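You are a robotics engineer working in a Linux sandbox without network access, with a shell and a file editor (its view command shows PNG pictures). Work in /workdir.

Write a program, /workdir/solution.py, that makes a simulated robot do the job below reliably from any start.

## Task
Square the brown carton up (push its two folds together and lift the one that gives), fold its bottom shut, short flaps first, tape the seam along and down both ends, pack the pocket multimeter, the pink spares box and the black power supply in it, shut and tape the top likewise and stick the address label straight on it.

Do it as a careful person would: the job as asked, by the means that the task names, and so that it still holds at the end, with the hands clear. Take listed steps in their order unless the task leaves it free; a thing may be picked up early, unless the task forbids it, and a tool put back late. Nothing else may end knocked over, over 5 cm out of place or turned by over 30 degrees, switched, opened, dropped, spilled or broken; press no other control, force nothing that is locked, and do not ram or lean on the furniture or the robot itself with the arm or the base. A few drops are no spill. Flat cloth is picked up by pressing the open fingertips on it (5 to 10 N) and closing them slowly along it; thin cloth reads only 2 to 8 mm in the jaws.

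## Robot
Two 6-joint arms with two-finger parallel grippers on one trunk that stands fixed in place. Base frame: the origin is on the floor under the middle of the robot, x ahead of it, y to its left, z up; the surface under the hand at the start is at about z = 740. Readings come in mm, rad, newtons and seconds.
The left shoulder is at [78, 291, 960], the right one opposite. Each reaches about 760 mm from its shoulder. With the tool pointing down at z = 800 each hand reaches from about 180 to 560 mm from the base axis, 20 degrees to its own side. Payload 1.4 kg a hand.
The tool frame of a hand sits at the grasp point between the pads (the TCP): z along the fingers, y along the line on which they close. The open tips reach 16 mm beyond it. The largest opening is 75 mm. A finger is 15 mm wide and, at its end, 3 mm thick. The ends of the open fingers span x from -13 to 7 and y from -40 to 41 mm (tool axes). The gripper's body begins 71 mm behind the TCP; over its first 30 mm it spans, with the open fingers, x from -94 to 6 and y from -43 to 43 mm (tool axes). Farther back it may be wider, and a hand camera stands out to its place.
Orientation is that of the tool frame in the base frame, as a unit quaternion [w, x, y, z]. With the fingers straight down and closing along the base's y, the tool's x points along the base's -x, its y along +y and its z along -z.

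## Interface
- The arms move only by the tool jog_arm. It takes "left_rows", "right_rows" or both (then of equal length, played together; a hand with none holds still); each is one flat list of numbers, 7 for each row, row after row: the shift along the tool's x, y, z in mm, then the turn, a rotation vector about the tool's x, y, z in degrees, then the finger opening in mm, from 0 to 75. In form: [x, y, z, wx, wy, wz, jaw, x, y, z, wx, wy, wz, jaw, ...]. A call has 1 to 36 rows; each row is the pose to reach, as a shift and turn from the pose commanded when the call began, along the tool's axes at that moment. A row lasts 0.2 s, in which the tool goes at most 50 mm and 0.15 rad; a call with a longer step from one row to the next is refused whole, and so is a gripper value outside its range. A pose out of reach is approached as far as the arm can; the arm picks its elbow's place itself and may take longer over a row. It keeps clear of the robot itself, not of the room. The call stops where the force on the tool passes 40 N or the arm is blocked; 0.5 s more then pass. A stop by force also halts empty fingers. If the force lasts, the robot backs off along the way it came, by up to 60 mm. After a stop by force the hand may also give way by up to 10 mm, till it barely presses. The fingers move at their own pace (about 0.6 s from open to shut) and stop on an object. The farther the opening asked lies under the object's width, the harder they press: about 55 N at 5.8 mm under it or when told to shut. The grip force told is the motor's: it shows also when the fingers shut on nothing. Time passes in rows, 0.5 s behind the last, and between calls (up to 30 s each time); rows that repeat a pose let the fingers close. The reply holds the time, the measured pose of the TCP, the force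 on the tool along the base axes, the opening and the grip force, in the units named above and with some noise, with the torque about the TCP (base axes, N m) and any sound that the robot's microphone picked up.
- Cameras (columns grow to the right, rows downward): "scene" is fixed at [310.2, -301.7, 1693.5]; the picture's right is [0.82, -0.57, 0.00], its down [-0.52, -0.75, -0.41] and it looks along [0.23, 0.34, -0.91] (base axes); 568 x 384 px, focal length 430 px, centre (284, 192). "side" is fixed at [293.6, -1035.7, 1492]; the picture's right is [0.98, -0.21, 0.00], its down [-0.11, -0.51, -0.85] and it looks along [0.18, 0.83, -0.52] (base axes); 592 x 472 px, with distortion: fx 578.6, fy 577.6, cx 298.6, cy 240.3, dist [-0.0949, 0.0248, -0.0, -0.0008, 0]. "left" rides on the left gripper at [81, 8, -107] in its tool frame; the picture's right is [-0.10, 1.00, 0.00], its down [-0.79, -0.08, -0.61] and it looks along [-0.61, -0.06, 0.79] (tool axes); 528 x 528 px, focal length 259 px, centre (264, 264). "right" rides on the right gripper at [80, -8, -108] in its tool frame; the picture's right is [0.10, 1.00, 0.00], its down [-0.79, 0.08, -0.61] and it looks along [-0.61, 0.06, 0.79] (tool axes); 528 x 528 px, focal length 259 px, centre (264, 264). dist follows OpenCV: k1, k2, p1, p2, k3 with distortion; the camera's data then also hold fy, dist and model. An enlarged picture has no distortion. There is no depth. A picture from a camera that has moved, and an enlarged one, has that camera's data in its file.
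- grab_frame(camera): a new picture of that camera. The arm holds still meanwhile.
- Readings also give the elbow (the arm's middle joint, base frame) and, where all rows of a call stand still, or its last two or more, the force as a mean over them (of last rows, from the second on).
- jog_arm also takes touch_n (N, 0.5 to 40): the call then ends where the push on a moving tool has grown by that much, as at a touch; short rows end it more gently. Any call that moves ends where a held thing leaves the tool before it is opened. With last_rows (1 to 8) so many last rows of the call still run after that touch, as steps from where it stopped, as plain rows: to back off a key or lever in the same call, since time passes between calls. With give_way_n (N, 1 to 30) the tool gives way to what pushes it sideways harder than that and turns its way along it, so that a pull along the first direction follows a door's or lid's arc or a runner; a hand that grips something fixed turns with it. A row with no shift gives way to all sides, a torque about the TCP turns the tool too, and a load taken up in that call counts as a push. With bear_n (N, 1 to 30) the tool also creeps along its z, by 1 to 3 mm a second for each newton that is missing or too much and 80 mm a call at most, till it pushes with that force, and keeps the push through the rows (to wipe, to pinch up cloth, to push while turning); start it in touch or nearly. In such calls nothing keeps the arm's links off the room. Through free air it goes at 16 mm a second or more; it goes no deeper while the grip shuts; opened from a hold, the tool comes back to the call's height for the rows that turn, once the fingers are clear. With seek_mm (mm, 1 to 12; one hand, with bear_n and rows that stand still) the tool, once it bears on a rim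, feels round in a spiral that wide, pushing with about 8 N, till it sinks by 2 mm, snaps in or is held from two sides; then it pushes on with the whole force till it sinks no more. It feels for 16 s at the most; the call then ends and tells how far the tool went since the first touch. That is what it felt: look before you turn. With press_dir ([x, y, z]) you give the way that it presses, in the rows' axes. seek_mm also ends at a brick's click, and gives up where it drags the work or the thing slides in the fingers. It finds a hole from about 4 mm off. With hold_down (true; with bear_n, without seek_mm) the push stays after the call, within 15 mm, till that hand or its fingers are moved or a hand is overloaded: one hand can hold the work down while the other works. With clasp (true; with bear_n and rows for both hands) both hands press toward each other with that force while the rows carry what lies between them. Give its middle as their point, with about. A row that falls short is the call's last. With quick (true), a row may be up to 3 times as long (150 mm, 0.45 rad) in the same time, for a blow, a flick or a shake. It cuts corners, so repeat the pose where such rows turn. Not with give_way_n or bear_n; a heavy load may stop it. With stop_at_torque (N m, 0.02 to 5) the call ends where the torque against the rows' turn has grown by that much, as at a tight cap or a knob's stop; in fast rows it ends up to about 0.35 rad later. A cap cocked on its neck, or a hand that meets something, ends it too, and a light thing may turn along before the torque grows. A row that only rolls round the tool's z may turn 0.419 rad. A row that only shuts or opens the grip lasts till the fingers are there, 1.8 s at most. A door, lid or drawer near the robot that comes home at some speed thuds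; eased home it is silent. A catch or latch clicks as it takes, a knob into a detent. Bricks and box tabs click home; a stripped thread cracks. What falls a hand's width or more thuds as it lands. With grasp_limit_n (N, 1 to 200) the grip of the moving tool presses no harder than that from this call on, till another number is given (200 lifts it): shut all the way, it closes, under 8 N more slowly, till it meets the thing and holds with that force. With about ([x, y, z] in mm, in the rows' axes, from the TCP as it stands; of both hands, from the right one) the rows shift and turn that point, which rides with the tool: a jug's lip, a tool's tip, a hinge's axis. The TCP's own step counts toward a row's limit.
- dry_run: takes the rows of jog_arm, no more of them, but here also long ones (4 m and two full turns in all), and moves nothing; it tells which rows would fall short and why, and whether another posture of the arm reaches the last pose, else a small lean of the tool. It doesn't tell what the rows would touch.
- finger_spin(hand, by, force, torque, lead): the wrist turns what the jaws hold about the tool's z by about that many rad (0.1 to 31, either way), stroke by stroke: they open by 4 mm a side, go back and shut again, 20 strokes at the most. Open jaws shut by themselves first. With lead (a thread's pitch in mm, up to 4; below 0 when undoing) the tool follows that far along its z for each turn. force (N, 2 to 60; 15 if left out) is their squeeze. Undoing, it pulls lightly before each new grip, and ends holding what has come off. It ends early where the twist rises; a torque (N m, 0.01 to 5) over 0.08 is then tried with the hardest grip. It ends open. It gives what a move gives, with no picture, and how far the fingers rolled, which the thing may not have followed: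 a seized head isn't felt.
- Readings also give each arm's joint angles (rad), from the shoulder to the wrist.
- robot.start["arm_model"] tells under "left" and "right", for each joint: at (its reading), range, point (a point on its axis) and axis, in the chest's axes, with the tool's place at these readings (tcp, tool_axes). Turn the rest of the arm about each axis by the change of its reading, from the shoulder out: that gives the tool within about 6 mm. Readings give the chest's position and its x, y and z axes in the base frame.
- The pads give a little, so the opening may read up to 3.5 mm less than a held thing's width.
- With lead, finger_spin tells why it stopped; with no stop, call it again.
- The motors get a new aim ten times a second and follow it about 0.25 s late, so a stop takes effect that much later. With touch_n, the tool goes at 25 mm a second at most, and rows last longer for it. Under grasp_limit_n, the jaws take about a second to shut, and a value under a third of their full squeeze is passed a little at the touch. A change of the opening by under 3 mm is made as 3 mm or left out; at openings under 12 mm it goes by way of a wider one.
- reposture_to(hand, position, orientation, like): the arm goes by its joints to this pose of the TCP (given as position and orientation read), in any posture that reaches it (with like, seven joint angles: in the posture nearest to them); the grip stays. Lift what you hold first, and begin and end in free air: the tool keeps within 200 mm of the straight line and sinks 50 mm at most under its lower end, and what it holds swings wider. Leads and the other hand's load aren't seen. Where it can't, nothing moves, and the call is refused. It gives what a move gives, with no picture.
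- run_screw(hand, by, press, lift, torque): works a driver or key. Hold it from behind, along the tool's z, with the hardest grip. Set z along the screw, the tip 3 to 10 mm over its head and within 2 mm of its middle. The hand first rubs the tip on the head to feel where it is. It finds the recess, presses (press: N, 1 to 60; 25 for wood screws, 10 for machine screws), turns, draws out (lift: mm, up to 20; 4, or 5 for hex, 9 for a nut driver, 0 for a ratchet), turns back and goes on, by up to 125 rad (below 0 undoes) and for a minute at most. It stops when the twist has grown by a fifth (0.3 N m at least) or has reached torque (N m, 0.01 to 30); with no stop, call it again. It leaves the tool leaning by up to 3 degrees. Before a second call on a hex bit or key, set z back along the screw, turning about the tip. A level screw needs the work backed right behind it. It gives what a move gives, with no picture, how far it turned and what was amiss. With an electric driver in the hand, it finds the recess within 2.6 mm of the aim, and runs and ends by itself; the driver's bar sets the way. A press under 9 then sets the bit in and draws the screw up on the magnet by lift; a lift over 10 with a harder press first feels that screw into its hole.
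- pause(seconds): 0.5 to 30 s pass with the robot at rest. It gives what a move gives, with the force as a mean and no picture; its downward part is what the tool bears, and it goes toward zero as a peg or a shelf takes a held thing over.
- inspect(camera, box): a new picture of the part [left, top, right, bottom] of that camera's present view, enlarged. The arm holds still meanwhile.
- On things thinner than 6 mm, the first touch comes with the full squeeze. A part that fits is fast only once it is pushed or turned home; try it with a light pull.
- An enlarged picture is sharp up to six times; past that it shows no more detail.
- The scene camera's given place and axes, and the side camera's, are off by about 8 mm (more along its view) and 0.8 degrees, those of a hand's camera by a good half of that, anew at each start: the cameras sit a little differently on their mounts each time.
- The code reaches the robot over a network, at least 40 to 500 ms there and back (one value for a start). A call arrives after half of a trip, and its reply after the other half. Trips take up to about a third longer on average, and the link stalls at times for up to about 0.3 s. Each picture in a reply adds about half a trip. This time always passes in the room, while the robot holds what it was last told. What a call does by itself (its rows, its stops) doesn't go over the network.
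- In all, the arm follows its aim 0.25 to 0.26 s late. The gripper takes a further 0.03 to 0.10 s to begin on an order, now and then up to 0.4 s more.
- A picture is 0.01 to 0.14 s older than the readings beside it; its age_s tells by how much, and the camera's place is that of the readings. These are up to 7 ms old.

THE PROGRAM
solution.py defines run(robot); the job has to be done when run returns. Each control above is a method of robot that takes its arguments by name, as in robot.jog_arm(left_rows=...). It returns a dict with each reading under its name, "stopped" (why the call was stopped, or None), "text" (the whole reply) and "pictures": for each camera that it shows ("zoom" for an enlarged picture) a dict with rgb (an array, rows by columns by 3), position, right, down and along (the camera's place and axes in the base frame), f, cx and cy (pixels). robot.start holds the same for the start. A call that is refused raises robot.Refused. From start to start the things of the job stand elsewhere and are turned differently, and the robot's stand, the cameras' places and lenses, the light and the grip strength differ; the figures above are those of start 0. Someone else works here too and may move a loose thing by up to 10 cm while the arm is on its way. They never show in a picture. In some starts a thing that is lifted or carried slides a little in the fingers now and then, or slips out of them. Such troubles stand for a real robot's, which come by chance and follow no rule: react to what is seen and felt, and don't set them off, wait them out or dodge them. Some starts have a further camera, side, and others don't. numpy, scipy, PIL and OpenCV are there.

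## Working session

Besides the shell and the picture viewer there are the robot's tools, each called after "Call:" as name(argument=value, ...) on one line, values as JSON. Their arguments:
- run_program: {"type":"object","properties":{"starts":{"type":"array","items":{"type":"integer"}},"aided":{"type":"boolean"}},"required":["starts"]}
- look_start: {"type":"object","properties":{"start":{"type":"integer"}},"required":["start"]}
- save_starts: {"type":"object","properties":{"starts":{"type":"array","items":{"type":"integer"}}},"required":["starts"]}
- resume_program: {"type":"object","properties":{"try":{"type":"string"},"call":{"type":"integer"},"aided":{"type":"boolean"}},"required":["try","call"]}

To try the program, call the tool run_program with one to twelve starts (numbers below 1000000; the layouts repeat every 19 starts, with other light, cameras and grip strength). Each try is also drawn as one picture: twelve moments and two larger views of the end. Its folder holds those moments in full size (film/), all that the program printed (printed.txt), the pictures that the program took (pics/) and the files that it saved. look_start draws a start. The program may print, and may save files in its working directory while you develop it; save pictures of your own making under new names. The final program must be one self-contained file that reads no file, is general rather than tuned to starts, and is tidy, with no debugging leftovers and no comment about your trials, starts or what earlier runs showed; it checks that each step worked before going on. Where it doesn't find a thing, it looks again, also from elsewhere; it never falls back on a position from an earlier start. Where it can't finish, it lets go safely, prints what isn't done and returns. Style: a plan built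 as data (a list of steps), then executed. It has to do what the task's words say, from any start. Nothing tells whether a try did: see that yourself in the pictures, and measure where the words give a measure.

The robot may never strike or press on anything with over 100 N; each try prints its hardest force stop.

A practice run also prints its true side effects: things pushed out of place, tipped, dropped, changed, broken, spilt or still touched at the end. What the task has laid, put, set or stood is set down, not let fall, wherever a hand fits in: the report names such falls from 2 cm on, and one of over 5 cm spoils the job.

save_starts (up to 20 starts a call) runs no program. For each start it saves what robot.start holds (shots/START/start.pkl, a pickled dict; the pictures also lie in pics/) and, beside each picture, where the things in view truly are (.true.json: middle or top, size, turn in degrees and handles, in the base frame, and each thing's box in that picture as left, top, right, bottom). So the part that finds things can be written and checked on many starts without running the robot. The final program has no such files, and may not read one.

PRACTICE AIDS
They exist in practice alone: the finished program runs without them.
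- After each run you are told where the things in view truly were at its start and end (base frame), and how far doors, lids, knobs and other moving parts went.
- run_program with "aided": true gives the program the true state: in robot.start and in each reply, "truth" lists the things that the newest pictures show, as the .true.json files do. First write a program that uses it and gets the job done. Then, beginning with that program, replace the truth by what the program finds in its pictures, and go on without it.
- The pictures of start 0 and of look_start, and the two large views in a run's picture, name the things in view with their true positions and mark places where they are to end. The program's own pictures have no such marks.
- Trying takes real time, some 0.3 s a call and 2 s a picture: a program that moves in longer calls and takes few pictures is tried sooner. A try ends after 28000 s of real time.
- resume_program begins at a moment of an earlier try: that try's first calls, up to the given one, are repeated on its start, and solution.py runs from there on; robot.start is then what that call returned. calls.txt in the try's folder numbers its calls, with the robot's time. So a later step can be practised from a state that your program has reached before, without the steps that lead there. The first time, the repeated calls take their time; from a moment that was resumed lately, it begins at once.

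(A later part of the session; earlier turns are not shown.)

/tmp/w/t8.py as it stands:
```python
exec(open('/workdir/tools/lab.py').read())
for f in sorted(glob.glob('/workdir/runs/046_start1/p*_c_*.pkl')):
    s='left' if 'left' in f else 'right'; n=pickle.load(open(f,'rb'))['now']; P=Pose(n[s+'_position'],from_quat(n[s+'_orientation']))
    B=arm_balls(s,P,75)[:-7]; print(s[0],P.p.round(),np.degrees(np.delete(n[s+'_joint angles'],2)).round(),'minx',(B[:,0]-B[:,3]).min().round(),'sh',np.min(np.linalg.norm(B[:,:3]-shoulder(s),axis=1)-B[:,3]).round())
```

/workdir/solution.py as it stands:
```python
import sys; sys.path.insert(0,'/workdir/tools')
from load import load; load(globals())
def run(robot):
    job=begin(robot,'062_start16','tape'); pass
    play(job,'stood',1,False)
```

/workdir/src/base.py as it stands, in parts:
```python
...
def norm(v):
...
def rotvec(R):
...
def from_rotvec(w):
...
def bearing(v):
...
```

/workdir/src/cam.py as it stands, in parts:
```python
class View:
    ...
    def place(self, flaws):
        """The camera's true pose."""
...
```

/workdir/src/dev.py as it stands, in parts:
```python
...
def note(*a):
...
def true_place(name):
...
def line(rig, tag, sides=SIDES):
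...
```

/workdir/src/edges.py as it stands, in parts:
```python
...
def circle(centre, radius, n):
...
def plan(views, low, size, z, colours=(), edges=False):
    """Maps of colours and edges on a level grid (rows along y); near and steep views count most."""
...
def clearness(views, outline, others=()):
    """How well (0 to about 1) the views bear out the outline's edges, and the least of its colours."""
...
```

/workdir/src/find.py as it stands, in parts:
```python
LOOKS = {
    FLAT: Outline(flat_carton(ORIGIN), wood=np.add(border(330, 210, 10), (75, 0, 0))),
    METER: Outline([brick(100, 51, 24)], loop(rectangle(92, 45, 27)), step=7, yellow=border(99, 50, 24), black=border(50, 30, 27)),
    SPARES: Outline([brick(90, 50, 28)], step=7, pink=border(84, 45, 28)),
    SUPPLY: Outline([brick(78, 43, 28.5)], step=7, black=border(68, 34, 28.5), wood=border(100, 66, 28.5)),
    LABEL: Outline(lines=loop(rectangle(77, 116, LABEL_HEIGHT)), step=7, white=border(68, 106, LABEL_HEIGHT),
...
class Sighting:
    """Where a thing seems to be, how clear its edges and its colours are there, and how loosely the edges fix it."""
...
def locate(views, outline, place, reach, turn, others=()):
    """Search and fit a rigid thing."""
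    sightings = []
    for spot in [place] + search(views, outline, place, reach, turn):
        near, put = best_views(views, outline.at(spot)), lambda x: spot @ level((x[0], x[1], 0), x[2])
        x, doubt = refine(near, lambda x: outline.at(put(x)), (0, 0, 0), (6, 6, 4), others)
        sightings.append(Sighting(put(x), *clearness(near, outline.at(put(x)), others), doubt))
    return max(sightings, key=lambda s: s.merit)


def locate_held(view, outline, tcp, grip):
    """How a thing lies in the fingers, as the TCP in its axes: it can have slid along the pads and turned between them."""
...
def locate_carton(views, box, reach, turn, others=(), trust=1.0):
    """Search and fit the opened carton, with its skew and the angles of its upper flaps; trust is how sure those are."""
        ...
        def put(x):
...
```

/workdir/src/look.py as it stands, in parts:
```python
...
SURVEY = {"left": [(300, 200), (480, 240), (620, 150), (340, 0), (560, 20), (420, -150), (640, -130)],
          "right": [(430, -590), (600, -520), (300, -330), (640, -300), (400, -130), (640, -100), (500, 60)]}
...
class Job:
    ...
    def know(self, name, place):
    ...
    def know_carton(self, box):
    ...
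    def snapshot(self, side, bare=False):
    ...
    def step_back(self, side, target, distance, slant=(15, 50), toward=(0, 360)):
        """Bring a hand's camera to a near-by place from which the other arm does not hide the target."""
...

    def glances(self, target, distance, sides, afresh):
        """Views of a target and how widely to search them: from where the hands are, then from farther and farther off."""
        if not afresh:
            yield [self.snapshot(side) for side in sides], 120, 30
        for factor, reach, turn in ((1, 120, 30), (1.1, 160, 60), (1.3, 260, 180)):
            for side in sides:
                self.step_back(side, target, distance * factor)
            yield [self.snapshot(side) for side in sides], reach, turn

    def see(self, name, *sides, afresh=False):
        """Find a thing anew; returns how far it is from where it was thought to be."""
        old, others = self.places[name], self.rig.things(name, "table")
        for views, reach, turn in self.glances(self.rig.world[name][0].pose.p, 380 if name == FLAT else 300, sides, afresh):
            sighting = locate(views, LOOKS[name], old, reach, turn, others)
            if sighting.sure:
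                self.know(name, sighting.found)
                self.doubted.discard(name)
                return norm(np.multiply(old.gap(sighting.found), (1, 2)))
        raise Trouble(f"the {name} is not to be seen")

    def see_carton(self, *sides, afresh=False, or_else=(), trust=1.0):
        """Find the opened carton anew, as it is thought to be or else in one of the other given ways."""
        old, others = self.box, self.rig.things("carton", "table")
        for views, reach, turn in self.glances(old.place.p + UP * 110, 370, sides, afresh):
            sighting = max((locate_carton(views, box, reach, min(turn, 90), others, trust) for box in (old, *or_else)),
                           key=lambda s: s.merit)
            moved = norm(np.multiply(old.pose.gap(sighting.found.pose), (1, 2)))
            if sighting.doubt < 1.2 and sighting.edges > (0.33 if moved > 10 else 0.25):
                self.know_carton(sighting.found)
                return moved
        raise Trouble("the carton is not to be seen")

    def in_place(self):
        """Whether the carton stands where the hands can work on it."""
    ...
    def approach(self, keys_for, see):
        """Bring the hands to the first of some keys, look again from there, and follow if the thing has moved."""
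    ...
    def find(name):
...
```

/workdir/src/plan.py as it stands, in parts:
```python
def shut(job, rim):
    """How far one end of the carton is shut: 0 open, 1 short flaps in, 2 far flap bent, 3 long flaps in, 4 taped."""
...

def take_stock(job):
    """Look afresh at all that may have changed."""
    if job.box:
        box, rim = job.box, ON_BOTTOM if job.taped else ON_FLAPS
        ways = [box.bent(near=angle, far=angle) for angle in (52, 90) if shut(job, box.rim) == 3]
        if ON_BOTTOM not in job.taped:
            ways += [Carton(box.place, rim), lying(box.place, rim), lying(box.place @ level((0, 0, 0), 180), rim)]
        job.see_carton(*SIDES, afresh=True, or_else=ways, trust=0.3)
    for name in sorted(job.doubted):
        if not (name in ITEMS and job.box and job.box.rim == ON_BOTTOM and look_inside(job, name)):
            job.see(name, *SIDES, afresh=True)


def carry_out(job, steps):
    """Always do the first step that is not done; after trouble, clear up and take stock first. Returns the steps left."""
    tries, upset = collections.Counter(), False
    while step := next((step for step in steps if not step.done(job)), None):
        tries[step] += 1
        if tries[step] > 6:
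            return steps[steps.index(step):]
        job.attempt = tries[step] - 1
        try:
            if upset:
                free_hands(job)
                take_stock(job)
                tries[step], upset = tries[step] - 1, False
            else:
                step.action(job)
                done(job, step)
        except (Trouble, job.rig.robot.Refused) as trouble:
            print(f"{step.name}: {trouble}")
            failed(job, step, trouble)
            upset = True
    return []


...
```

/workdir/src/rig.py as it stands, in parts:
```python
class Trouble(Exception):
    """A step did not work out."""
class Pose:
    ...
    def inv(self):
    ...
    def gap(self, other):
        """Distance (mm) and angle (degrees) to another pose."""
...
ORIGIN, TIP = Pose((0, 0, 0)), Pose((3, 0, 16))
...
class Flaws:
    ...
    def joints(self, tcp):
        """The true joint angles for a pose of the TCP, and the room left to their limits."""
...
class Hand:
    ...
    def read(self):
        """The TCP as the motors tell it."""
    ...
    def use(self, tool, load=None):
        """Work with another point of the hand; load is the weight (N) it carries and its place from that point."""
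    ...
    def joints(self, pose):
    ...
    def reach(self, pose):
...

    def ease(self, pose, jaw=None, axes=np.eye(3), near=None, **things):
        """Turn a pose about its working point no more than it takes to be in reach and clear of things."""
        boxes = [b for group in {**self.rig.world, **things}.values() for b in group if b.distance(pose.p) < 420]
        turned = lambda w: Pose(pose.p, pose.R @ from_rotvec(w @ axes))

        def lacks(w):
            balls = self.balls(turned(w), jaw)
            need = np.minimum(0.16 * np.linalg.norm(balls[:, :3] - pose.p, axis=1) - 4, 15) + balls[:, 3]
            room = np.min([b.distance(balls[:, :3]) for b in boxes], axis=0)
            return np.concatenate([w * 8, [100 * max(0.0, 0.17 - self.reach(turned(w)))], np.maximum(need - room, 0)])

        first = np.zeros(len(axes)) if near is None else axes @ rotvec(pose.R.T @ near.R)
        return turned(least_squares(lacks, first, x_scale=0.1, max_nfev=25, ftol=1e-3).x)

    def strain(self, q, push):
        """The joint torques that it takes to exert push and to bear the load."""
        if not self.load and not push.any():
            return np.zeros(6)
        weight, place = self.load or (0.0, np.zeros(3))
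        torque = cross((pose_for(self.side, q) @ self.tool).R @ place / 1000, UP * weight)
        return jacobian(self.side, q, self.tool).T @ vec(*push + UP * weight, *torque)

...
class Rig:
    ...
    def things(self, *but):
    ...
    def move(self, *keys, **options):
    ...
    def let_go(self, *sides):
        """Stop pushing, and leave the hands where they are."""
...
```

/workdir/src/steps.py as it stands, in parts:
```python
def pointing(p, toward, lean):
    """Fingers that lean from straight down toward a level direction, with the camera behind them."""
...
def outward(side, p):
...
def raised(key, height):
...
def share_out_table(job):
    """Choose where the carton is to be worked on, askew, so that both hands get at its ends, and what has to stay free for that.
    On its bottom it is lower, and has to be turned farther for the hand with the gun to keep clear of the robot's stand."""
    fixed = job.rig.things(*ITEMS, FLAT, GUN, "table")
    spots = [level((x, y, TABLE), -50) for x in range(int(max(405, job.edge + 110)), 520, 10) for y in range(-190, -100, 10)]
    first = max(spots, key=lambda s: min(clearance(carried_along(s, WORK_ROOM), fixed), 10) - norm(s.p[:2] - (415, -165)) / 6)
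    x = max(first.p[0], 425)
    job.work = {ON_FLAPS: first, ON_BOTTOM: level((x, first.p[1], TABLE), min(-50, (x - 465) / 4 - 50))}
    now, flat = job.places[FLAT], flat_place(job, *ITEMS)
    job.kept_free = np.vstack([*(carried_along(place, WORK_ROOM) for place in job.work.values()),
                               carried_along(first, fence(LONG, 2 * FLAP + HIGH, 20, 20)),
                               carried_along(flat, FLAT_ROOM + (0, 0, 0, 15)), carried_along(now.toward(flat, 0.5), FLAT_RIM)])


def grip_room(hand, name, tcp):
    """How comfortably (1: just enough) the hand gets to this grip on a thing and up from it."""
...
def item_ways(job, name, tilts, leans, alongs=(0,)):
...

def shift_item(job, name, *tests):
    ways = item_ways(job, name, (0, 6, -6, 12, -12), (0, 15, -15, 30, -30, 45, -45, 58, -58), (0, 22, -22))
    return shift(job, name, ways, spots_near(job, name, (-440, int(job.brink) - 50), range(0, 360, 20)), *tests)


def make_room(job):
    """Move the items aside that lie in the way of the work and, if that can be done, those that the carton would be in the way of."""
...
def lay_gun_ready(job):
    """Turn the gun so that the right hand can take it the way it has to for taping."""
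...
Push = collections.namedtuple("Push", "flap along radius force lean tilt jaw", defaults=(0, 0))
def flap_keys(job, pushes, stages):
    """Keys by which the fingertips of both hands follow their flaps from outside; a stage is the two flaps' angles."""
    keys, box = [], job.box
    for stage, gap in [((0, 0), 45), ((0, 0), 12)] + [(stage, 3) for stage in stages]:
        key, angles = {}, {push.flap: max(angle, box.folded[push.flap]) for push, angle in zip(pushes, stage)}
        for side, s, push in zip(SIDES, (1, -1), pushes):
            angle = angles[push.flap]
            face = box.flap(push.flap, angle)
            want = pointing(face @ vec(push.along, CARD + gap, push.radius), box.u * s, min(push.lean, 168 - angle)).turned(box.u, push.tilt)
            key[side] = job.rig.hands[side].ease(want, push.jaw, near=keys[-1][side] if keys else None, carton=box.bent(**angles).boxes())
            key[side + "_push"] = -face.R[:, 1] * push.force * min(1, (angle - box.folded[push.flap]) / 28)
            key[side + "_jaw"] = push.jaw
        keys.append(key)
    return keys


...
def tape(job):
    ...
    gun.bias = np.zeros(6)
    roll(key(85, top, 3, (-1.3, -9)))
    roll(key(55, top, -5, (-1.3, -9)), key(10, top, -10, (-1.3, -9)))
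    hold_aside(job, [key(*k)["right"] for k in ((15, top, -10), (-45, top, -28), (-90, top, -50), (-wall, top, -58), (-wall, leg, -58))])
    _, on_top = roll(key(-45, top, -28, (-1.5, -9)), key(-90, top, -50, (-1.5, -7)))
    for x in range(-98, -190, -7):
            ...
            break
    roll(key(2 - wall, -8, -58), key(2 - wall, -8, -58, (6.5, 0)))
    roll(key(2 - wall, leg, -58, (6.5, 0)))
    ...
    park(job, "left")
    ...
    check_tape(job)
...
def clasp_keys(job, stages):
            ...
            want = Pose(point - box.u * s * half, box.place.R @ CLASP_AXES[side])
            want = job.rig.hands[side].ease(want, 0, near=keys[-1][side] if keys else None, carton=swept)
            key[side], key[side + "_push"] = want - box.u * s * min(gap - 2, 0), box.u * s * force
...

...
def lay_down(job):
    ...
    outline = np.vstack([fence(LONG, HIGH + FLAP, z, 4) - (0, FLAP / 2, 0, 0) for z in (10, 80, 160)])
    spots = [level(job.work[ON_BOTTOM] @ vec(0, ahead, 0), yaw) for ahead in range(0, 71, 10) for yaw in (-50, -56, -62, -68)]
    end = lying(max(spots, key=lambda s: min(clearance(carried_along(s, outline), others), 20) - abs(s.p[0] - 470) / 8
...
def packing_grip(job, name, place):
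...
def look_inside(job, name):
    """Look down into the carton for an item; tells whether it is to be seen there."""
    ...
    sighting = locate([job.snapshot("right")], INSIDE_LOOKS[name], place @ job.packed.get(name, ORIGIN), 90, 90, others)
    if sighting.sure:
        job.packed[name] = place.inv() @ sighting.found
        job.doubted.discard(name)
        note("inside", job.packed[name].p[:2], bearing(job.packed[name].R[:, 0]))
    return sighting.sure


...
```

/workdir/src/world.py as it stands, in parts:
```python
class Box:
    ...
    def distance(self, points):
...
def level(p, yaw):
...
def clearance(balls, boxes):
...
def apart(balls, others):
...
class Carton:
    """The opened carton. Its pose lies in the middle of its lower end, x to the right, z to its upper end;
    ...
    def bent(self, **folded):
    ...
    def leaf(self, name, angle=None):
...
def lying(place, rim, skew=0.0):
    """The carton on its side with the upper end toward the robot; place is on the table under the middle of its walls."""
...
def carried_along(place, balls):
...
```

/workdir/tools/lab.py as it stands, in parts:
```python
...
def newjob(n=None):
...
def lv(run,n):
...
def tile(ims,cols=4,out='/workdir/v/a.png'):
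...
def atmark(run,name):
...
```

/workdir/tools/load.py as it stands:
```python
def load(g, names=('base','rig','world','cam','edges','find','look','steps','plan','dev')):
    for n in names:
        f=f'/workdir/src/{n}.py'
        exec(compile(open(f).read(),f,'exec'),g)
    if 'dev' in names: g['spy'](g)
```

```bash
cd /workdir && python3 - <<'E'
def sub(f,a,b,n=1):
    s=open(f).read(); assert s.count(a)>=1,(f,a); open(f,'w').write(s.replace(a,b) if n==0 else s.replace(a,b,n))
s=open('src/rig.py').read()
a=s.index('    def ease('); b=s.index('    def strain(')
s=s[:a]+'''    def ease(self, pose, jaw, near, carton, beside=None):
        """Turn a pose about its working point no more than it takes to be in reach and clear of things and of the balls beside it."""
        boxes = [b for b in self.rig.things("carton") + carton if b.distance(pose.p) < 420]
        turned = lambda w: Pose(pose.p, pose.R @ from_rotvec(w))

        def lacks(w):
            balls = self.balls(turned(w), jaw)
            need = np.minimum(0.16 * np.linalg.norm(balls[:, :3] - pose.p, axis=1) - 4, 15) + balls[:, 3]
            rooms = [b.distance(balls[:, :3]) for b in boxes]
            if beside is not None:
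                rooms.append(np.min(cdist(balls[:, :3], beside[:, :3]) - beside[:, 3], axis=1))
            return np.concatenate([w * 8, [100 * max(0.0, 0.17 - self.reach(turned(w)))], np.maximum(need - np.min(rooms, axis=0), 0)])

        first = np.zeros(3) if near is None else rotvec(pose.R.T @ near.R)
        return turned(least_squares(lacks, first, x_scale=0.1, max_nfev=25, ftol=1e-3).x)

'''+s[b:]
open('src/rig.py','w').write(s)
sub('src/steps.py','''ease(want, 0, near=keys[-1][side] if keys else None, carton=swept)''','''ease(want, 0, keys[-1][side] if keys else None, swept)''')
sub('src/steps.py','''        for side, s, push in zip(SIDES, (1, -1), pushes):
            angle = angles[push.flap]
''','''        for side, s, push in (("right", -1, pushes[1]), ("left", 1, pushes[0])):
            angle, beside = angles[push.flap], job.right.balls(key["right"], 0) if key else None
''')
sub('src/steps.py','''ease(want, push.jaw, near=keys[-1][side] if keys else None, carton=box.bent(**angles).boxes())''','''ease(want, push.jaw, keys[-1][side] if keys else None, box.bent(**angles).boxes(), beside)''')
sub('src/steps.py','''    roll(key(2 - wall, -8, -58), key(2 - wall, -8, -58, (6.5, 0)))''','''    roll(key(-3 - wall, -14, -58), key(2 - wall, -14, -58, (6.5, 0)))''')

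# lost things
s=open('src/look.py').read()
a=s.index('    def glances('); b=s.index('    def see_carton(')
s=s[:a]+'''    def glances(self, target, distance, sides, afresh):
        """Views of a target: from where the hands are, then from farther and farther off."""
        if not afresh:
            yield [self.snapshot(side) for side in sides]
        for factor in (1, 1.1, 1.3):
            for side in sides:
                self.step_back(side, target, distance * factor)
            yield [self.snapshot(side) for side in sides]

    def sweep(self):
        """Views of all of the table."""
        views = []
        for side, hand in self.rig.hands.items():
            for x, y in () if hand.held else SURVEY[side]:
                self.step_back(side, vec(x, y, TABLE), 400)
                views.append(self.snapshot(side))
        yield views

    def see(self, name, *sides, afresh=False):
        """Find a thing anew, near its place or else anywhere; returns how far it is from where it was thought to be."""
        old, others, seen = self.places[name], self.rig.things(name, "table"), []
        moved = lambda sighting: norm(np.multiply(old.gap(sighting.found), (1, 2)))
        for views in itertools.chain(self.glances(self.rig.world[name][0].pose.p, 380 if name == FLAT else 300, sides, afresh), self.sweep()):
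            sighting, seen = locate(views, LOOKS[name], old, 40, 15, others), seen + views
            if not sighting.sure or moved(sighting) > 20 or sighting.edges < 0.42:
                sighting = locate(seen, LOOKS[name], old, min(100 + 50 * len(seen), 450), 90 if name in ITEMS else 180, others)
            if sighting.sure and (moved(sighting) < 20 or sighting.edges > 0.42):
                self.know(name, sighting.found)
                self.doubted.discard(name)
                return moved(sighting)
        raise Trouble(f"the {name} is not to be seen")

'''+s[b:]
s=s.replace('''        for views, reach, turn in self.glances(old.place.p + UP * 110, 370, sides, afresh):
            sighting = max((locate_carton(views, box, reach, min(turn, 90), others, trust) for box in (old, *or_else)),
                           key=lambda s: s.merit)''','''        for k, views in enumerate(self.glances(old.place.p + UP * 110, 370, sides, afresh)):
            sighting = max((locate_carton(views, box, 120 + 40 * k, 30 + 20 * k, others, trust) for box in (old, *or_else)), key=lambda s: s.merit)''')
open('src/look.py','w').write(s)
sub('src/find.py','''        sightings.append(Sighting(put(x), *clearness(near, outline.at(put(x)), others), doubt))
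    return max(sightings, key=lambda s: s.merit)


def locate_held''','''        found = outline.at(put(x))
        taken = any(box.distance(found.points.mean(0) - UP * 2) < 0 for box in others)
        sightings.append(Sighting(put(x), *np.multiply(clearness(near, found, others), not taken), doubt))
    return max(sightings, key=lambda s: s.merit)


def locate_held''')

# drag
sub('src/steps.py','''def shift_item(job, name, *tests):
    ways = item_ways(job, name, (0, 6, -6, 12, -12), (0, 15, -15, 30, -30, 45, -45, 58, -58), (0, 22, -22))
''','''def drag_item(job, name):
    """Draw an item to where a hand can grip it, with the closed fingertips pressed on one of its ends."""
    rig, (length, _, height), ways = job.rig, ITEMS[name], item_ways(job, name, (0,), (0, 20, -20, 40, -40))
    steps = sorted((vec(x, y, 0) for x in range(-150, 151, 15) for y in range(-150, 151, 15)), key=norm)
    free = lambda hand, pose: all(hand.reach(p) > 0.12 and hand.room(p, 0, (name, "table"), True) > 8 for p in (pose, pose + UP * 70))

    def keys():
        now, others = job.places[name], rig.things(name, "table")
        room = lambda step: clearance(carried_along(now + step, HOLDS[name].balls), others)
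        touches = [(hand, pointing(now @ vec(s * (length / 2 - 14), 0, height - 2), outward(hand.side, now.p), lean) @ level((0, 0, 0), roll))
                   for lean in range(0, 61, 12) for roll in (0, 45, -45, 90, -90) for s in (-1, 1) for hand in rig.hands.values()]
        touches = [touch for touch in touches if free(*touch)]
        for step in steps if touches else ():
            x, y, _ = now.p + step
            if (x > job.edge + 55 and y < job.brink - 55 and min(room(step * k / 6) for k in range(1, 7)) > min(room(0) - 2, 8)
                    and any(grip_room(hand, name, (now + step) @ grip) > 1.6 for hand, grip in ways)):
                for hand, pose in touches:
                    if free(hand, pose + step / 2) and free(hand, pose + step):
                        return [{hand.side: p} for p in (pose + UP * 70, pose, pose + step)]
        raise Trouble(f"the {name} is out of reach")

    _, on, end = job.approach(keys, functools.partial(job.see, name))
    (side, start), = on.items()
    job.doubted.add(name)
    rig.move(raised(on, 15), {**raised(on, -6), "speed": 30}, speed=90)
    sunk = rig.hands[side].pose.p[2] - start.p[2]
    rig.move({**raised(on, sunk), side + "_push": -UP * 4}, raised(end, sunk), speed=40)
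    note("dragged", sunk)
    rig.let_go(side)
    rig.move({side: rig.hands[side].goal + UP * 70}, speed=90)
    job.know(name, job.places[name] + end[side].p - start.p)
    job.see(name, side, afresh=True)


def shift_item(job, name, *tests):
    ways = item_ways(job, name, (0, 6, -6, 12, -12), (0, 15, -15, 30, -30, 45, -45, 58, -58), (0, 22, -22))
    if not any(grip_room(hand, name, job.places[name] @ grip) > 0.8 for hand, grip in ways):
        drag_item(job, name)
        if tests[0](job.places[name]):
            return True
''')
sub('src/steps.py','''    job.know(name, job.places[name] + end[side].p - start.p)''','''    job.know(name, job.places[name] + (end[side].p - start.p))''')
sub('src/steps.py','''    if sighting.sure:
        job.packed[name] = place.inv() @ sighting.found
        job.doubted.discard(name)
        note("inside", job.packed[name].p[:2], bearing(job.packed[name].R[:, 0]))
    return sighting.sure''','''    if sighting.sure:
        job.packed[name] = place.inv() @ sighting.found
        job.doubted.discard(name)
        job.rig.world.pop(name, None)
        note("inside", job.packed[name].p[:2], bearing(job.packed[name].R[:, 0]))
    return sighting.sure''')

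s=open('src/plan.py').read()
a=s.index('def take_stock'); b=s.index('def carry_out')
s=s[:a]+'''def take_stock(job):
    """Look afresh at all that may have changed."""
    if job.box:
        box, rim = job.box, ON_BOTTOM if job.taped else ON_FLAPS
        ways = [box.bent(near=angle, far=angle) for angle in (52, 90) if shut(job, box.rim) == 3]
        if not job.packed:
            ways += [Carton(box.place, rim), lying(box.place, rim)]
            ways += [Carton(box.place, ON_FLAPS, **dict.fromkeys(box.folded, 90))] if job.taped else []
        job.see_carton(*SIDES, afresh=True, or_else=ways, trust=0.3)
    for name in sorted(job.doubted):
        if not (name in ITEMS and job.box and job.box.rim == ON_BOTTOM and job.box.stands and look_inside(job, name)):
            job.see(name, *SIDES, afresh=True)


'''+s[b:]
open('src/plan.py','w').write(s)
E
cat tools/moves.py; cat > /tmp/w/t4.py <<'E'
exec(open('/workdir/tools/lab.py').read())
vs=[lv('062_start9',n) for n in (66,67,68,69)]; v=vs[1]; old=v.d['places'][GUN]; FRAME[:]=v.d['frame']; TR.update(v.d['truth'])
others=[b for k,bs in v.d['world'].items() if k not in(GUN,'table') for b in bs]
for views in (vs[:2],vs[:3],vs[3:]):
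    t=time.time(); s=locate(views,LOOKS[GUN],old,100+50*len(views),180,others); print(s.edges,s.colours,s.sure,off(s.found,true_place(GUN)),time.time()-t)
for run,mk in (('062_start9','stood'),('062_start16','stood'),('062_start9','tuck'),('062_start0','tuck2')):
    job=atmark(run,mk); t=time.time()
    if mk=='stood': ks=flap_keys(job, [Push(name, -1.4 * job.box.skew, 56, 4.0, 33) for name in SIDES], [(a,a) for a in (10, 25, 45, 65, 85, 105, 120, 135, 143)]); jaw=0
    else:
        job.left.use(TIP + vec(0, -31, 0)); jaw=62; ks=flap_keys(job,(Push("far", -14, 44, 7.6, 48, -22, 62), Push("near", -14, 52, 7.6, 48)),((50, 4), (62, 6), (76, 6), (90, 6), (90, 22), (90, 45), (90, 65), (90, 80), (90, 92)))
    print(run,mk,round(time.time()-t,1),[round(apart(job.left.balls(k['left'],jaw),job.right.balls(k['right'],0))) for k in ks],[round(a['left'].gap(b['left'])[1]) for a,b in zip(ks,ks[1:])],np.round(job.box.pose.R.T@ks[-1]['left'].R[:,2]*100),np.round(job.box.pose.R.T@ks[-1]['left'].R[:,0]*100))
E
python3 /tmp/w/t4.py
```

```text
exec(open('/workdir/tools/lab.py').read())
BR=[440,330,335,370,300,255,380,490,455,305,405,340,335,350,250,320,320,370,330]
log=[]
def pick_up(job,hand,name,grip): NAME[0]=name; log.append(f'{hand.side[0]}:{name.split()[-1][:3]}({grip_room(hand,name,job.places[name]@grip):.1f},t{math.degrees(math.asin(grip.R[2,1])):.0f})')
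def put_down(job,hand,spot): job.know(NAME[0],spot); log[-1]+='%d,%d'%tuple(spot.p[:2])
NAME=[0]
for n in ([int(a) for a in sys.argv[1:]] or range(19)):
    job=newjob(n); job.brink=BR[n]; log.clear(); t=time.time(); park=lambda *a:0
    try:
        share_out_table(job); lay_gun_ready(job); make_room(job); log+=[f'in way {k[:5]} {aside(job,k,job.places[k]):.0f}' for k in ITEMS if aside(job,k,job.places[k])<0]; log.append('|'); job.know_carton(Carton(job.work[ON_BOTTOM],ON_BOTTOM))
        for name in ITEMS:
            if packing_grip(job, name, job.places[name])[0] < 1 and not shift_item(job, name, *(lambda spot, least=least: packing_grip(job, name, spot)[0] > least for least in (1.8, 1.3))): log.append('FAIL '+name)
            del job.rig.world[name]
        if not gun_is_back(job): return_gun(job)
    except Trouble as e: log.append(str(e))
    print(n,f'{time.time()-t:.0f}s',*log,flush=True)
0.39687693491037107 0.8882122874259949 True err [ 1.1 -0.9] 0.1 1.6911342144012451
0.4769131181781702 0.9206596527780805 True err [-1.  -0.7] 0.7 2.555490493774414
0.61099642663037 0.7917557656764984 True err [ 0.7 -2.4] 1.0 1.1117827892303467
062_start9 stood 0.6 [169, 125, 88, 70, 35, 15, 15, 15, 16, 10, 26] [0, 0, 3, 3, 0, 4, 3, 1, 7, 7] [ 73.  -3. -69.] [-69.  -1. -73.]
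062_start16 stood 0.6 [174, 133, 101, 83, 47, 27, 16, 15, 28, 31, 15] [0, 0, 3, 3, 0, 0, 0, 0, 0, 6] [ 45.  -1. -89.] [-89.  -1. -45.]
062_start9 tuck 0.4 [178, 127, 116, 108, 106, 108, 94, 73, 53, 40, 34] [0, 0, 0, 0, 0, 0, 0, 0, 0, 0] [ 74. -25. -62.] [-67. -28. -69.]
062_start0 tuck2 0.3 [169, 121, 112, 104, 102, 103, 86, 69, 54, 47, 45] [0, 0, 0, 0, 0, 0, 0, 0, 0, 0] [ 74. -25. -62.] [-67. -28. -69.]
```

```bash
cd /workdir && cat > /tmp/w/t5.py <<'E'
exec(open('/workdir/tools/lab.py').read())
for run in ('062_start9','062_start16','062_start0'):
    job=atmark(run,'stood'); h=job.right; print(run,job.box.place.p,bearing(job.box.u),np.degrees(h.flaws.zero),h.flaws.base.p)
    A=(10, 25, 45, 65, 85, 105, 120, 135, 143)
    ks=flap_keys(job, [Push(name, -1.4 * job.box.skew, 56, 4.0, 33) for name in SIDES], [(a,a) for a in A])
    for a,k in list(zip(A,ks[2:]))[3::]:
        p=k['right']; print('  ',a,np.round(job.box.pose.R.T@p.R[:,2]*100),np.round(job.box.pose.R.T@p.R[:,0]*100),round(h.reach(p),2),np.degrees(h.joints(p)).round(),np.round(job.box.pose.R.T@k['left'].R[:,2]*100))
E
python3 /tmp/w/t5.py
```

```text
062_start9 [ 416.5 -170.7  740. ] -50.742347324040544 [ 0.2  0.1  0.3 -0.8  0.8  7. ] [16.8 -2.4 -5. ]
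   65 [-27.  16. -95.] [ 91. -28. -31.] 0.17 [  10.   28.   74.   78.   71. -101.] [ 55.  -0. -84.]
   85 [-31.  13. -94.] [ 89. -29. -34.] 0.17 [  10.   31.   75.   78.   70. -101.] [ 60.  -2. -80.]
   105 [-38.  12. -92.] [ 86. -32. -40.] 0.17 [   9.   34.   75.   78.   67. -101.] [ 57.  -0. -82.]
   120 [-35.  11. -93.] [ 87. -32. -37.] 0.17 [   9.   34.   77.   74.   69. -101.] [ 54.   0. -84.]
   135 [  7.   9. -99.] [ 99. -16.   5.] 0.16 [  19.   24.   97.   53.   91. -102.] [ 64.  -5. -77.]
   143 [ 12.   9. -99.] [ 98. -15.  11.] 0.16 [  19.   25.   99.   50.   95. -102.] [ 73.  -3. -69.]
062_start16 [ 411.8 -167.5  740. ] -50.389405908830845 [ 0.4 -0.   0.1 -1.1  1.4 -1.5] [15.9 -0.4 -4. ]
   65 [-33.  19. -93.] [ 92. -17. -36.] 0.17 [   8.   26.   78.   77.   67. -110.] [ 54.  -0. -84.]
   85 [-36.  15. -92.] [ 91. -17. -39.] 0.17 [   9.   29.   78.   77.   67. -110.] [ 54.  -0. -84.]
   105 [-38.  11. -92.] [ 90. -19. -39.] 0.17 [   9.   32.   78.   77.   67. -110.] [ 54.  -0. -84.]
   120 [-42.  11. -90.] [ 87. -22. -44.] 0.17 [   7.   35.   77.   77.   65. -110.] [ 54.  -0. -84.]
   135 [-32.  11. -94.] [ 92. -18. -34.] 0.16 [   9.   32.   84.   69.   70. -110.] [ 54.  -0. -84.]
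   143 [-17.   9. -98.] [ 98. -12. -18.] 0.17 [  12.   28.   91.   61.   79. -110.] [ 45.  -1. -89.]
062_start0 [ 427.5 -164.7  740. ] -60.42694008369559 [ 0.3  0.3 -0.4 -1.9  0.4 -0.9] [ 6.6 -0.  -6.7]
   65 [-47.   6. -88.] [ 88. -12. -47.] 0.17 [   5.   40.   74.   76.   63. -109.] [ 54.   0. -84.]
   85 [-48.   4. -88.] [ 87. -12. -48.] 0.17 [   6.   42.   75.   75.   63. -109.] [ 54.   0. -84.]
   105 [-48.   0. -88.] [ 87. -12. -48.] 0.17 [   6.   44.   75.   73.   64. -109.] [ 54.   1. -84.]
   120 [-48.  -1. -88.] [ 87. -13. -47.] 0.17 [   6.   47.   75.   72.   64. -109.] [ 54.   1. -84.]
   135 [-47.  -0. -88.] [ 87. -14. -47.] 0.17 [   5.   48.   75.   71.   64. -109.] [ 54.   2. -84.]
   143 [-38.  -1. -93.] [ 92.  -9. -37.] 0.17 [   7.   46.   80.   65.   70. -109.] [ 42.   1. -91.]
```

```bash
cd /workdir && cat > /tmp/w/t5.py <<'E'
exec(open('/workdir/tools/lab.py').read())
job=atmark('062_start9','stood'); h=job.right
A=(10, 25, 45, 65, 85, 105, 120, 135, 143)
for yaw in (-46,-50,-56):
  for x in (415,450):
   for sh in (0,12):
    job.know_carton(Carton(level((x,-170,TABLE),yaw),ON_FLAPS))
    ks=flap_keys(job, [Push('left', -sh, 56, 4.0, 33),Push('right', sh, 56, 4.0, 33)], [(a,a) for a in A]); k=ks[-1]
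    print(yaw,x,sh,*(np.round(job.box.pose.inv()@k[s].p)[1] for s in SIDES),*(np.round(job.box.pose.R.T@k[s].R[:,2]*100) for s in SIDES),round(apart(job.left.balls(k['left'],0),h.balls(k['right'],0))),[round(clearance(job.rig.hands[s].balls(k[s],0),[job.box.leaf('near'),job.box.leaf('far')])) for s in SIDES])
E
python3 /tmp/w/t5.py
```

```text
-46 415 0 -0.0 -0.0 [ 73.  -2. -69.] [ 22.  10. -97.] 17 [15, 11]
-46 415 12 -12.0 -12.0 [ 72.  -6. -69.] [ 25.  -4. -97.] 14 [15, 12]
-46 450 0 -0.0 -0.0 [ 63. -13. -76.] [ 21.  11. -97.] 10 [11, 11]
-46 450 12 -12.0 -12.0 [ 73.  -7. -68.] [ 27.  -3. -96.] 13 [15, 12]
-50 415 0 0.0 0.0 [ 57.  -6. -82.] [ 11.   8. -99.] 10 [13, 12]
-50 415 12 -12.0 -12.0 [ 72.  -6. -69.] [ 12.  -5. -99.] 26 [15, 13]
-50 450 0 0.0 0.0 [ 59.  -6. -81.] [ 14.   9. -99.] 9 [13, 12]
-50 450 12 -12.0 -12.0 [ 72.  -6. -69.] [ 16.  -4. -99.] 22 [15, 13]
-56 415 0 0.0 -0.0 [ 49.  -1. -87.] [ -8.   7. -99.] 14 [17, 13]
-56 415 12 -12.0 -12.0 [ 51. -10. -86.] [  -6.   -5. -100.] 14 [16, 13]
-56 450 0 0.0 -0.0 [ 51.  -3. -86.] [  -4.    7. -100.] 14 [16, 13]
-56 450 12 -12.0 -12.0 [ 52. -13. -85.] [  -3.   -5. -100.] 13 [16, 13]
```

```bash
cd /workdir && cat > /tmp/w/t5.py <<'E'
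exec(open('/workdir/tools/lab.py').read())
job=atmark('062_start9','stood'); h=job.right
A=(10, 25, 45, 65, 85, 105, 120, 135, 143)
ks=flap_keys(job, [Push('left', 0, 56, 4.0, 33),Push('right', 0, 56, 4.0, 33)], [(a,a) for a in A])
for j,a in ((-2,135),(-1,143)):
  for lean in (20,10,0):
    pose=Pose(ks[j]['right'].p,ks[-3]['right'].R).turned(job.box.t,20-lean if False else -(20-lean))
    balls=h.balls(pose,0); bx=job.box.bent(left=a,right=a).boxes()
    need = np.minimum(0.16 * np.linalg.norm(balls[:, :3] - pose.p, axis=1) - 4, 15) + balls[:, 3]
    D=np.array([b.distance(balls[:,:3]) for b in bx]); lack=need-D.min(0)
    print(a,np.round(job.box.pose.R.T@pose.R[:,2]*100),round(h.reach(pose),2),[(np.round((pose@TIP.inv()).inv()@balls[i,:3]).astype(int).tolist(),int(D[:,i].argmin()),round(lack[i])) for i in np.argsort(-lack)[:3]])
E
python3 /tmp/w/t5.py
```

```text
135 [-36.  11. -93.] 0.15 [([-80, -42, -86], 10, 8), ([-66, -42, -86], 10, 6), ([-51, -42, -86], 10, 2)]
135 [-19.  11. -98.] 0.23 [([-80, -42, -86], 10, 10), ([-66, -42, -86], 10, 6), ([-51, -42, -86], 10, 2)]
135 [ -2.  11. -99.] 0.3 [([-80, -42, -86], 10, 11), ([-66, -42, -86], 10, 6), ([-51, -42, -86], 10, 2)]
143 [-36.  11. -93.] 0.14 [([-80, -42, -86], 10, 10), ([-66, -42, -86], 10, 6), ([-51, -42, -86], 10, 2)]
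143 [-19.  11. -98.] 0.22 [([-80, -42, -86], 10, 11), ([-66, -42, -86], 10, 6), ([-51, -42, -86], 10, 2)]
143 [ -2.  11. -99.] 0.28 [([-80, -42, -86], 10, 11), ([-66, -42, -86], 10, 6), ([-51, -42, -86], 10, 2)]
```

```bash
cd /workdir && sed -i 's/axis=1) - 4, 15) + balls\[:, 3\]/axis=1) - 4, 10) + balls[:, 3]/; s/np.concatenate(\[w \* 8, \[100 \*/np.concatenate([w * 12, [150 */' src/rig.py && cat > /tmp/w/t5.py <<'E'
exec(open('/workdir/tools/lab.py').read())
job=atmark('062_start9','stood'); h=job.right
A=(10, 25, 45, 65, 85, 105, 120, 135, 143)
for yaw in (-46,-50,-56,-62):
  for x in (415,450):
    job.know_carton(Carton(level((x,-170,TABLE),yaw),ON_FLAPS))
    ks=flap_keys(job, [Push('left', 0, 56, 4.0, 33),Push('right', 0, 56, 4.0, 33)], [(a,a) for a in A]); k=ks[-1]
    print(yaw,x,*(np.round(job.box.pose.R.T@k[s].R[:,2]*100) for s in SIDES),round(apart(job.left.balls(k['left'],0),h.balls(k['right'],0))),[round(clearance(job.rig.hands[s].balls(k[s],0),[job.box.leaf('near'),job.box.leaf('far')])) for s in SIDES],round(min(h.reach(k['right']) for k in ks),2))
E
python3 /tmp/w/t5.py; python3 /tmp/w/t3.py | head -9
```

```text
-46 415 [ 46.  -1. -89.] [-18.  16. -97.] 10 [17, 9] 0.16
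-46 450 [ 46.  -1. -89.] [-19.  17. -97.] 10 [17, 8] 0.16
-50 415 [ 42.  -0. -91.] [-24.  14. -96.] 11 [18, 10] 0.16
-50 450 [ 42.  -0. -91.] [-24.  14. -96.] 11 [18, 9] 0.16
-56 415 [ 42.  -0. -91.] [-29.  10. -95.] 20 [18, 10] 0.17
-56 450 [ 42.  -0. -91.] [-30.  10. -95.] 20 [18, 10] 0.16
-62 415 [ 42.   0. -91.] [-33.   5. -94.] 27 [18, 10] 0.17
-62 450 [ 42.   0. -91.] [-33.   5. -94.] 27 [18, 10] 0.17
062_start16 0.3
   left [ 96. -11. -27.] [-28.  -3. -96.] steep 10.2 reach 0.39 10
   left [ 97.  -0. -25.] [-25.   0. -97.] steep 13.1 reach 0.45 24
   left [ 97.   0. -25.] [-25.  -0. -97.] steep 13.1 reach 0.63 81
   left [ 97.   0. -25.] [-25.  -0. -97.] steep 13.1 reach 0.52 26
   right [-54.  69. -49.] [-40. -72. -57.] steep 4.9 reach 0.17 106
   right [-60.  60. -52.] [-27. -77. -58.] steep 9.5 reach 0.2 109
   right [-61.  61. -51.] [-26. -76. -59.] steep 9.7 reach 0.22 156
   right [-74.  51. -45.] [-23. -81. -54.] steep 20.0 reach 0.21 96
```

```bash
cd /workdir && sed -i 's/spots = \[level((x, y, TABLE), -50) for x in range(int(max(405/spots = [level((x, y, TABLE), -55) for x in range(int(max(405/; s/min(-50, (x - 465) \/ 4 - 50))}/min(-55, (x - 465) \/ 4 - 50))}/; s/for yaw in (-50, -56, -62, -68)\]/for yaw in (-56, -62, -68)]/' src/steps.py && cat tools/fall.sh && python3 tools/go.py label 1 && time V=1 python3 tools/fake.py 2 11 2>&1 | cut -c1-400
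```

```text
#!/bin/bash
cd /workdir; python3 tools/go.py label 1; (python3 tools/fake.py 0 1 2 3 4 5 6 7 8 9 > /tmp/w/f1.txt 2>&1 &  python3 tools/fake.py 10 11 12 13 14 15 16 17 18 > /tmp/w/f2.txt 2>&1; wait); cat /tmp/w/f1.txt /tmp/w/f2.txt | tr -d '\n' | sed -E 's/(L[0-9]+ [0-9]+s cpu)/\n\1/g; s/  +/ | /g'; echo
pick right tape gun [ 539.1 -556.4  740. ] [-88.  -25.5  26. ] [ 0.5  0.  -0.9] 5.647503243028139
pick left pocket multimeter [504.  32. 740.] [ 0.   0.  22.5] [ 0.3  0.  -1. ] 1.5140926640297356
pick left pink spares box [356.  53. 740.] [ 0.  0. 21.] [ 0.  0. -1.] 3.671571008159611
make room: the black power supply is out of reach
 L2 82s cpu6 [ 420. -170.]  ('TROUBLE', 'room', Trouble('the black power supply is out of reach'), '@make_room:229>shift_item:210>drag_item:194>keys:192')
pick right tape gun [ 464.  -589.2  740. ] [-88.  -25.5  26. ] [ 0.5  0.  -0.9] 6.324278699831324
pick left pocket multimeter [227. 213. 740.] [ 0.   0.  22.9] [-0.5  0.  -0.9] 2.613217938928346
pick left pink spares box [227.  11. 740.] [22.   3.3 28.3] [ 0.  -0.2 -1. ] 1.646627832714717
pick right tape gun [ 466. -615.  740.] [-88.  -25.5  26. ] [ 0.2  0.  -1. ] 1.8136875221581599
pack the pocket multimeter: the pocket multimeter is out of reach
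 L11 576s cpu33 [ 405. -180.]  ('TROUBLE', 'pm', Trouble('the pocket multimeter is out of reach'), '@pack:647') 
     drag_item:199 l hits pocket multimeter -11 (260, 110, 759, 2) 
     pick_up:104 l hits stand 3 (185, 204, 827, 14)
real	0m40.218s
user	0m40.136s
sys	0m0.153s
```

```bash
cd /workdir && cat > /tmp/w/t6.py <<'E'
exec(open('/workdir/tools/lab.py').read())
job=newjob(2); job.brink=335; name=SUPPLY; now=job.places[name]; print(now.p,bearing(now.R[:,0]),job.places[LABEL].p,bearing(job.places[LABEL].R[:,0]),job.places[LEAFLET].p)
for hand in (job.left,job.right):
  for s in (-1,1):
    print(hand.side,s,[(lean,round(hand.reach(p),2),round(hand.reach(p+UP*70),2),round(hand.room(p,0,(name,'table'),True))) for lean in range(12,73,12) for p in [pointing(now@vec(s*26,0,28),outward(hand.side,now.p),lean)]])
job=newjob(11); job.brink=340; print(job.edge,{k:(v.p[:2].round(),round(bearing(v.R[:,0]))) for k,v in job.places.items()})
E
python3 /tmp/w/t6.py | sed 's/np.float64//g'; sed -n 1,60p tools/fake.py | grep -n 'brink\|BR'
```

```text
[612.   7. 740.] 117.0 [615. 130. 740.] -89.99999999999999 [ 768.8 -236.3  740. ]
left -1 [(12, -1.77, -1.96, 35), (24, -0.86, -1.06, 35), (36, 0.02, -0.16, 33), (48, 0.81, 0.69, 5), (60, (1.0), (1.15), -27), (72, (0.74), (0.9), -20)]
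left 1 [(12, -1.06, -1.27, 21), (24, -0.16, -0.37, 13), (36, 0.72, 0.54, 10), (48, (1.1), (1.23), 10), (60, (1.01), (1.2), 0), (72, (0.6), (0.77), 2)]
right -1 [(12, -1.52, -1.71, 34), (24, -0.61, -0.81, 33), (36, 0.27, 0.09, 32), (48, (1.0), 0.94, 21), (60, (1.04), (1.21), -11), (72, (0.69), (0.85), -11)]
right 1 [(12, -1.55, -1.74, 11), (24, -0.64, -0.84, 17), (36, 0.24, 0.06, 24), (48, (0.99), 0.91, 19), (60, (1.04), (1.2), -11), (72, (0.7), (0.86), -11)]
156 {'pocket multimeter': (array([227., 108.]), -5), 'pink spares box': (array([227.,  11.]), -86), 'black power supply': (array([521.,  86.]), 23), 'address label': (array([339.,  60.]), -84), 'tape gun': (array([ 464., -589.]), 3), 'leaflet': (array([ 601., -246.]), -84), 'flat carton': (array([ 275., -180.]), -56)}
7:BRINKS=[440,330,335,370,300,255,380,490,455,305,405,340,335,350,250,320,320,370,330]
```

```bash
cd /workdir && cat >> tools/lab.py <<'E'
def topview(job,extra=(),k=0.9):
    im=np.full((int(620*k),int(1150*k),3),255,np.uint8); P=lambda p:(int((480-p[1])*k),int((760-p[0])*k))
    for b in (job.kept_free if job.kept_free is not None else ()): cv2.circle(im,P(b),int(b[3]*k),(235,235,200),-1)
    for name,bs in job.rig.world.items():
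        for b in bs if name!='table' else ():
            c=np.array([P(b.pose@(b.half*s)) for s in itertools.product((-1,1),repeat=3)],np.int32); cv2.polylines(im,[cv2.convexHull(c)],True,{METER:(200,160,0),SPARES:(255,0,160),SUPPLY:(0,0,0)}.get(name,(90,90,255)),1+(name in ITEMS))
    cv2.line(im,P((job.edge,480)),P((job.edge,-670)),(0,160,0)); cv2.line(im,P((140,job.brink)),P((760,job.brink)),(0,160,0))
    for p in extra: cv2.circle(im,P(p),2,(255,0,0),-1)
    return im
E
cat > /tmp/w/t7.py <<'E'
exec(open('/workdir/tools/lab.py').read())
BR=[440,330,335,370,300,255,380,490,455,305,405,340,335,350,250,320,320,370,330]
NAME=[0]; park=lambda *a:0
def pick_up(job,hand,name,grip): NAME[0]=name
def put_down(job,hand,spot): job.know(NAME[0],spot); print(' put',NAME[0],spot.p[:2],round(bearing(spot.R[:,0])))
ims=[]
for n in (2,11):
    job=newjob(n); job.brink=BR[n]; job.rig.move=job.rig.let_go=lambda *a,**k:0; job.see=lambda *a,**k:0; job.approach=lambda f,s:f(); note=lambda *a:0
    try:
        share_out_table(job); lay_gun_ready(job); make_room(job); job.know_carton(Carton(job.work[ON_BOTTOM],ON_BOTTOM))
    except Trouble as e: print(e)
    ims.append(topview(job,k=0.62))
tile(ims,2)
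E
python3 /tmp/w/t7.py
```

```text
 put tape gun [ 520. -565.] 30
 put pocket multimeter [470.  85.] -60
 put pink spares box [370. 160.] 60
the black power supply is out of reach
 put tape gun [ 466. -615.] 30
 put pocket multimeter [241. 210.] 0
 put pink spares box [366. 235.] -80
```

View /workdir/v/a.png

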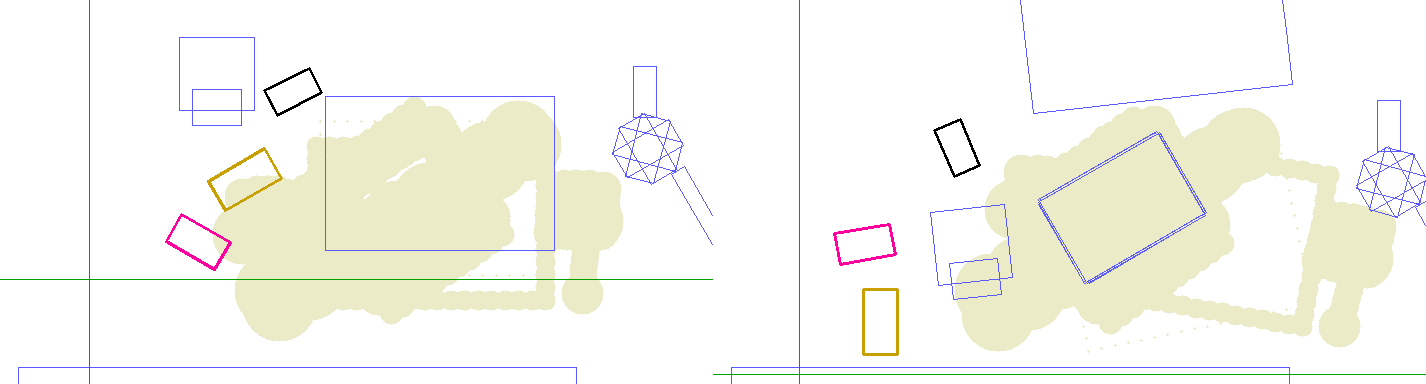

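```bash
cd /workdir && python3 - <<'E'
s=open('/tmp/w/t7.py').read()
s=s.replace('for n in (2,11)','for n in (11,)').replace("    ims.append(topview(job,k=0.62))\n","""    k=0.9; im=topview(job,k=k); P=lambda p:(int((480-p[1])*k),int((760-p[0])*k)); name=METER; others=job.rig.things(name,'table')
    ways=[(h,g) for h,g in item_ways(job, name, (0, 12, -12), (0, 15, -15, 30, -30, 45, -45), (0,22,-22)) if h is job.left]
    ways=[(h,g) for h,g in ways if grip_room(h,name,job.places[name]@g)>1]; print(len(ways))
    for x in range(216,660,25):
        for y in range(-190,290,25):
            for yaw in range(0,360,20):
                s=level((x,y,TABLE),yaw)
                if clearance(carried_along(s,HOLDS[name].balls),others)<20: continue
                r=packing_grip(job,name,s)[0]>1.3; l=any(h.reach(s@g@h.tool)>0.2 and grip_room(h,name,s@g)>1.3 for h,g in ways[::max(1,len(ways)//6)])
                if r or l: cv2.line(im,P(s.p),P(s@vec(11,0,0)),(0,200,0) if r and l else (255,0,0) if r else (0,0,255),1)
    ims.append(im[60:,150:750])
""").replace('tile(ims,2)','tile(ims,1)')
open('/tmp/w/t8.py','w').write(s)
E
time python3 /tmp/w/t8.py
```

```text
 put tape gun [ 466. -615.] 30
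 put pocket multimeter [241. 210.] 0
 put pink spares box [366. 235.] -80
7
real	0m15.395s
user	0m15.399s
sys	0m0.067s
```

View /workdir/v/a.png

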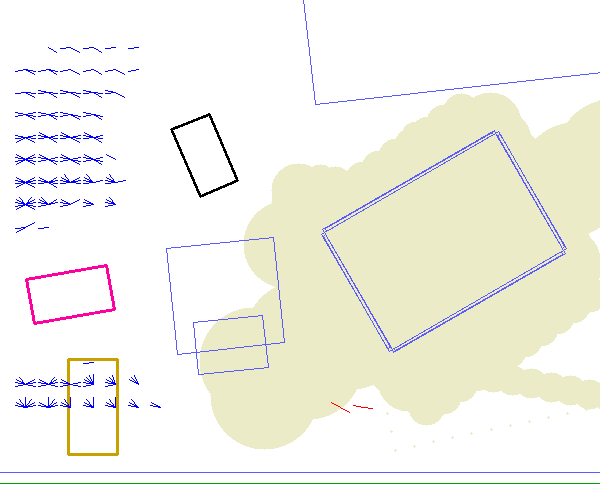

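```bash
cd /workdir && python3 - <<'E'
s=open('/tmp/w/t8.py').read()
s=s.replace("r=packing_grip(job,name,s)[0]>1.3;","r=any(h.reach(s@g@h.tool)>0.2 and grip_room(h,name,s@g)>1.2 for h,g in rw);").replace("    for x in range(216","    rw=[(h,g) for h,g in item_ways(job, name, (0,12,-12), (0, 20, -20, 40, -40, 55,-55), (0,)) if h is job.right]\n    for x in range(216")
open('/tmp/w/t8.py','w').write(s)
E
time python3 /tmp/w/t8.py
```

```text
 put tape gun [ 466. -615.] 30
 put pocket multimeter [241. 210.] 0
 put pink spares box [366. 235.] -80
7
real	0m20.181s
user	0m20.282s
sys	0m0.072s
```

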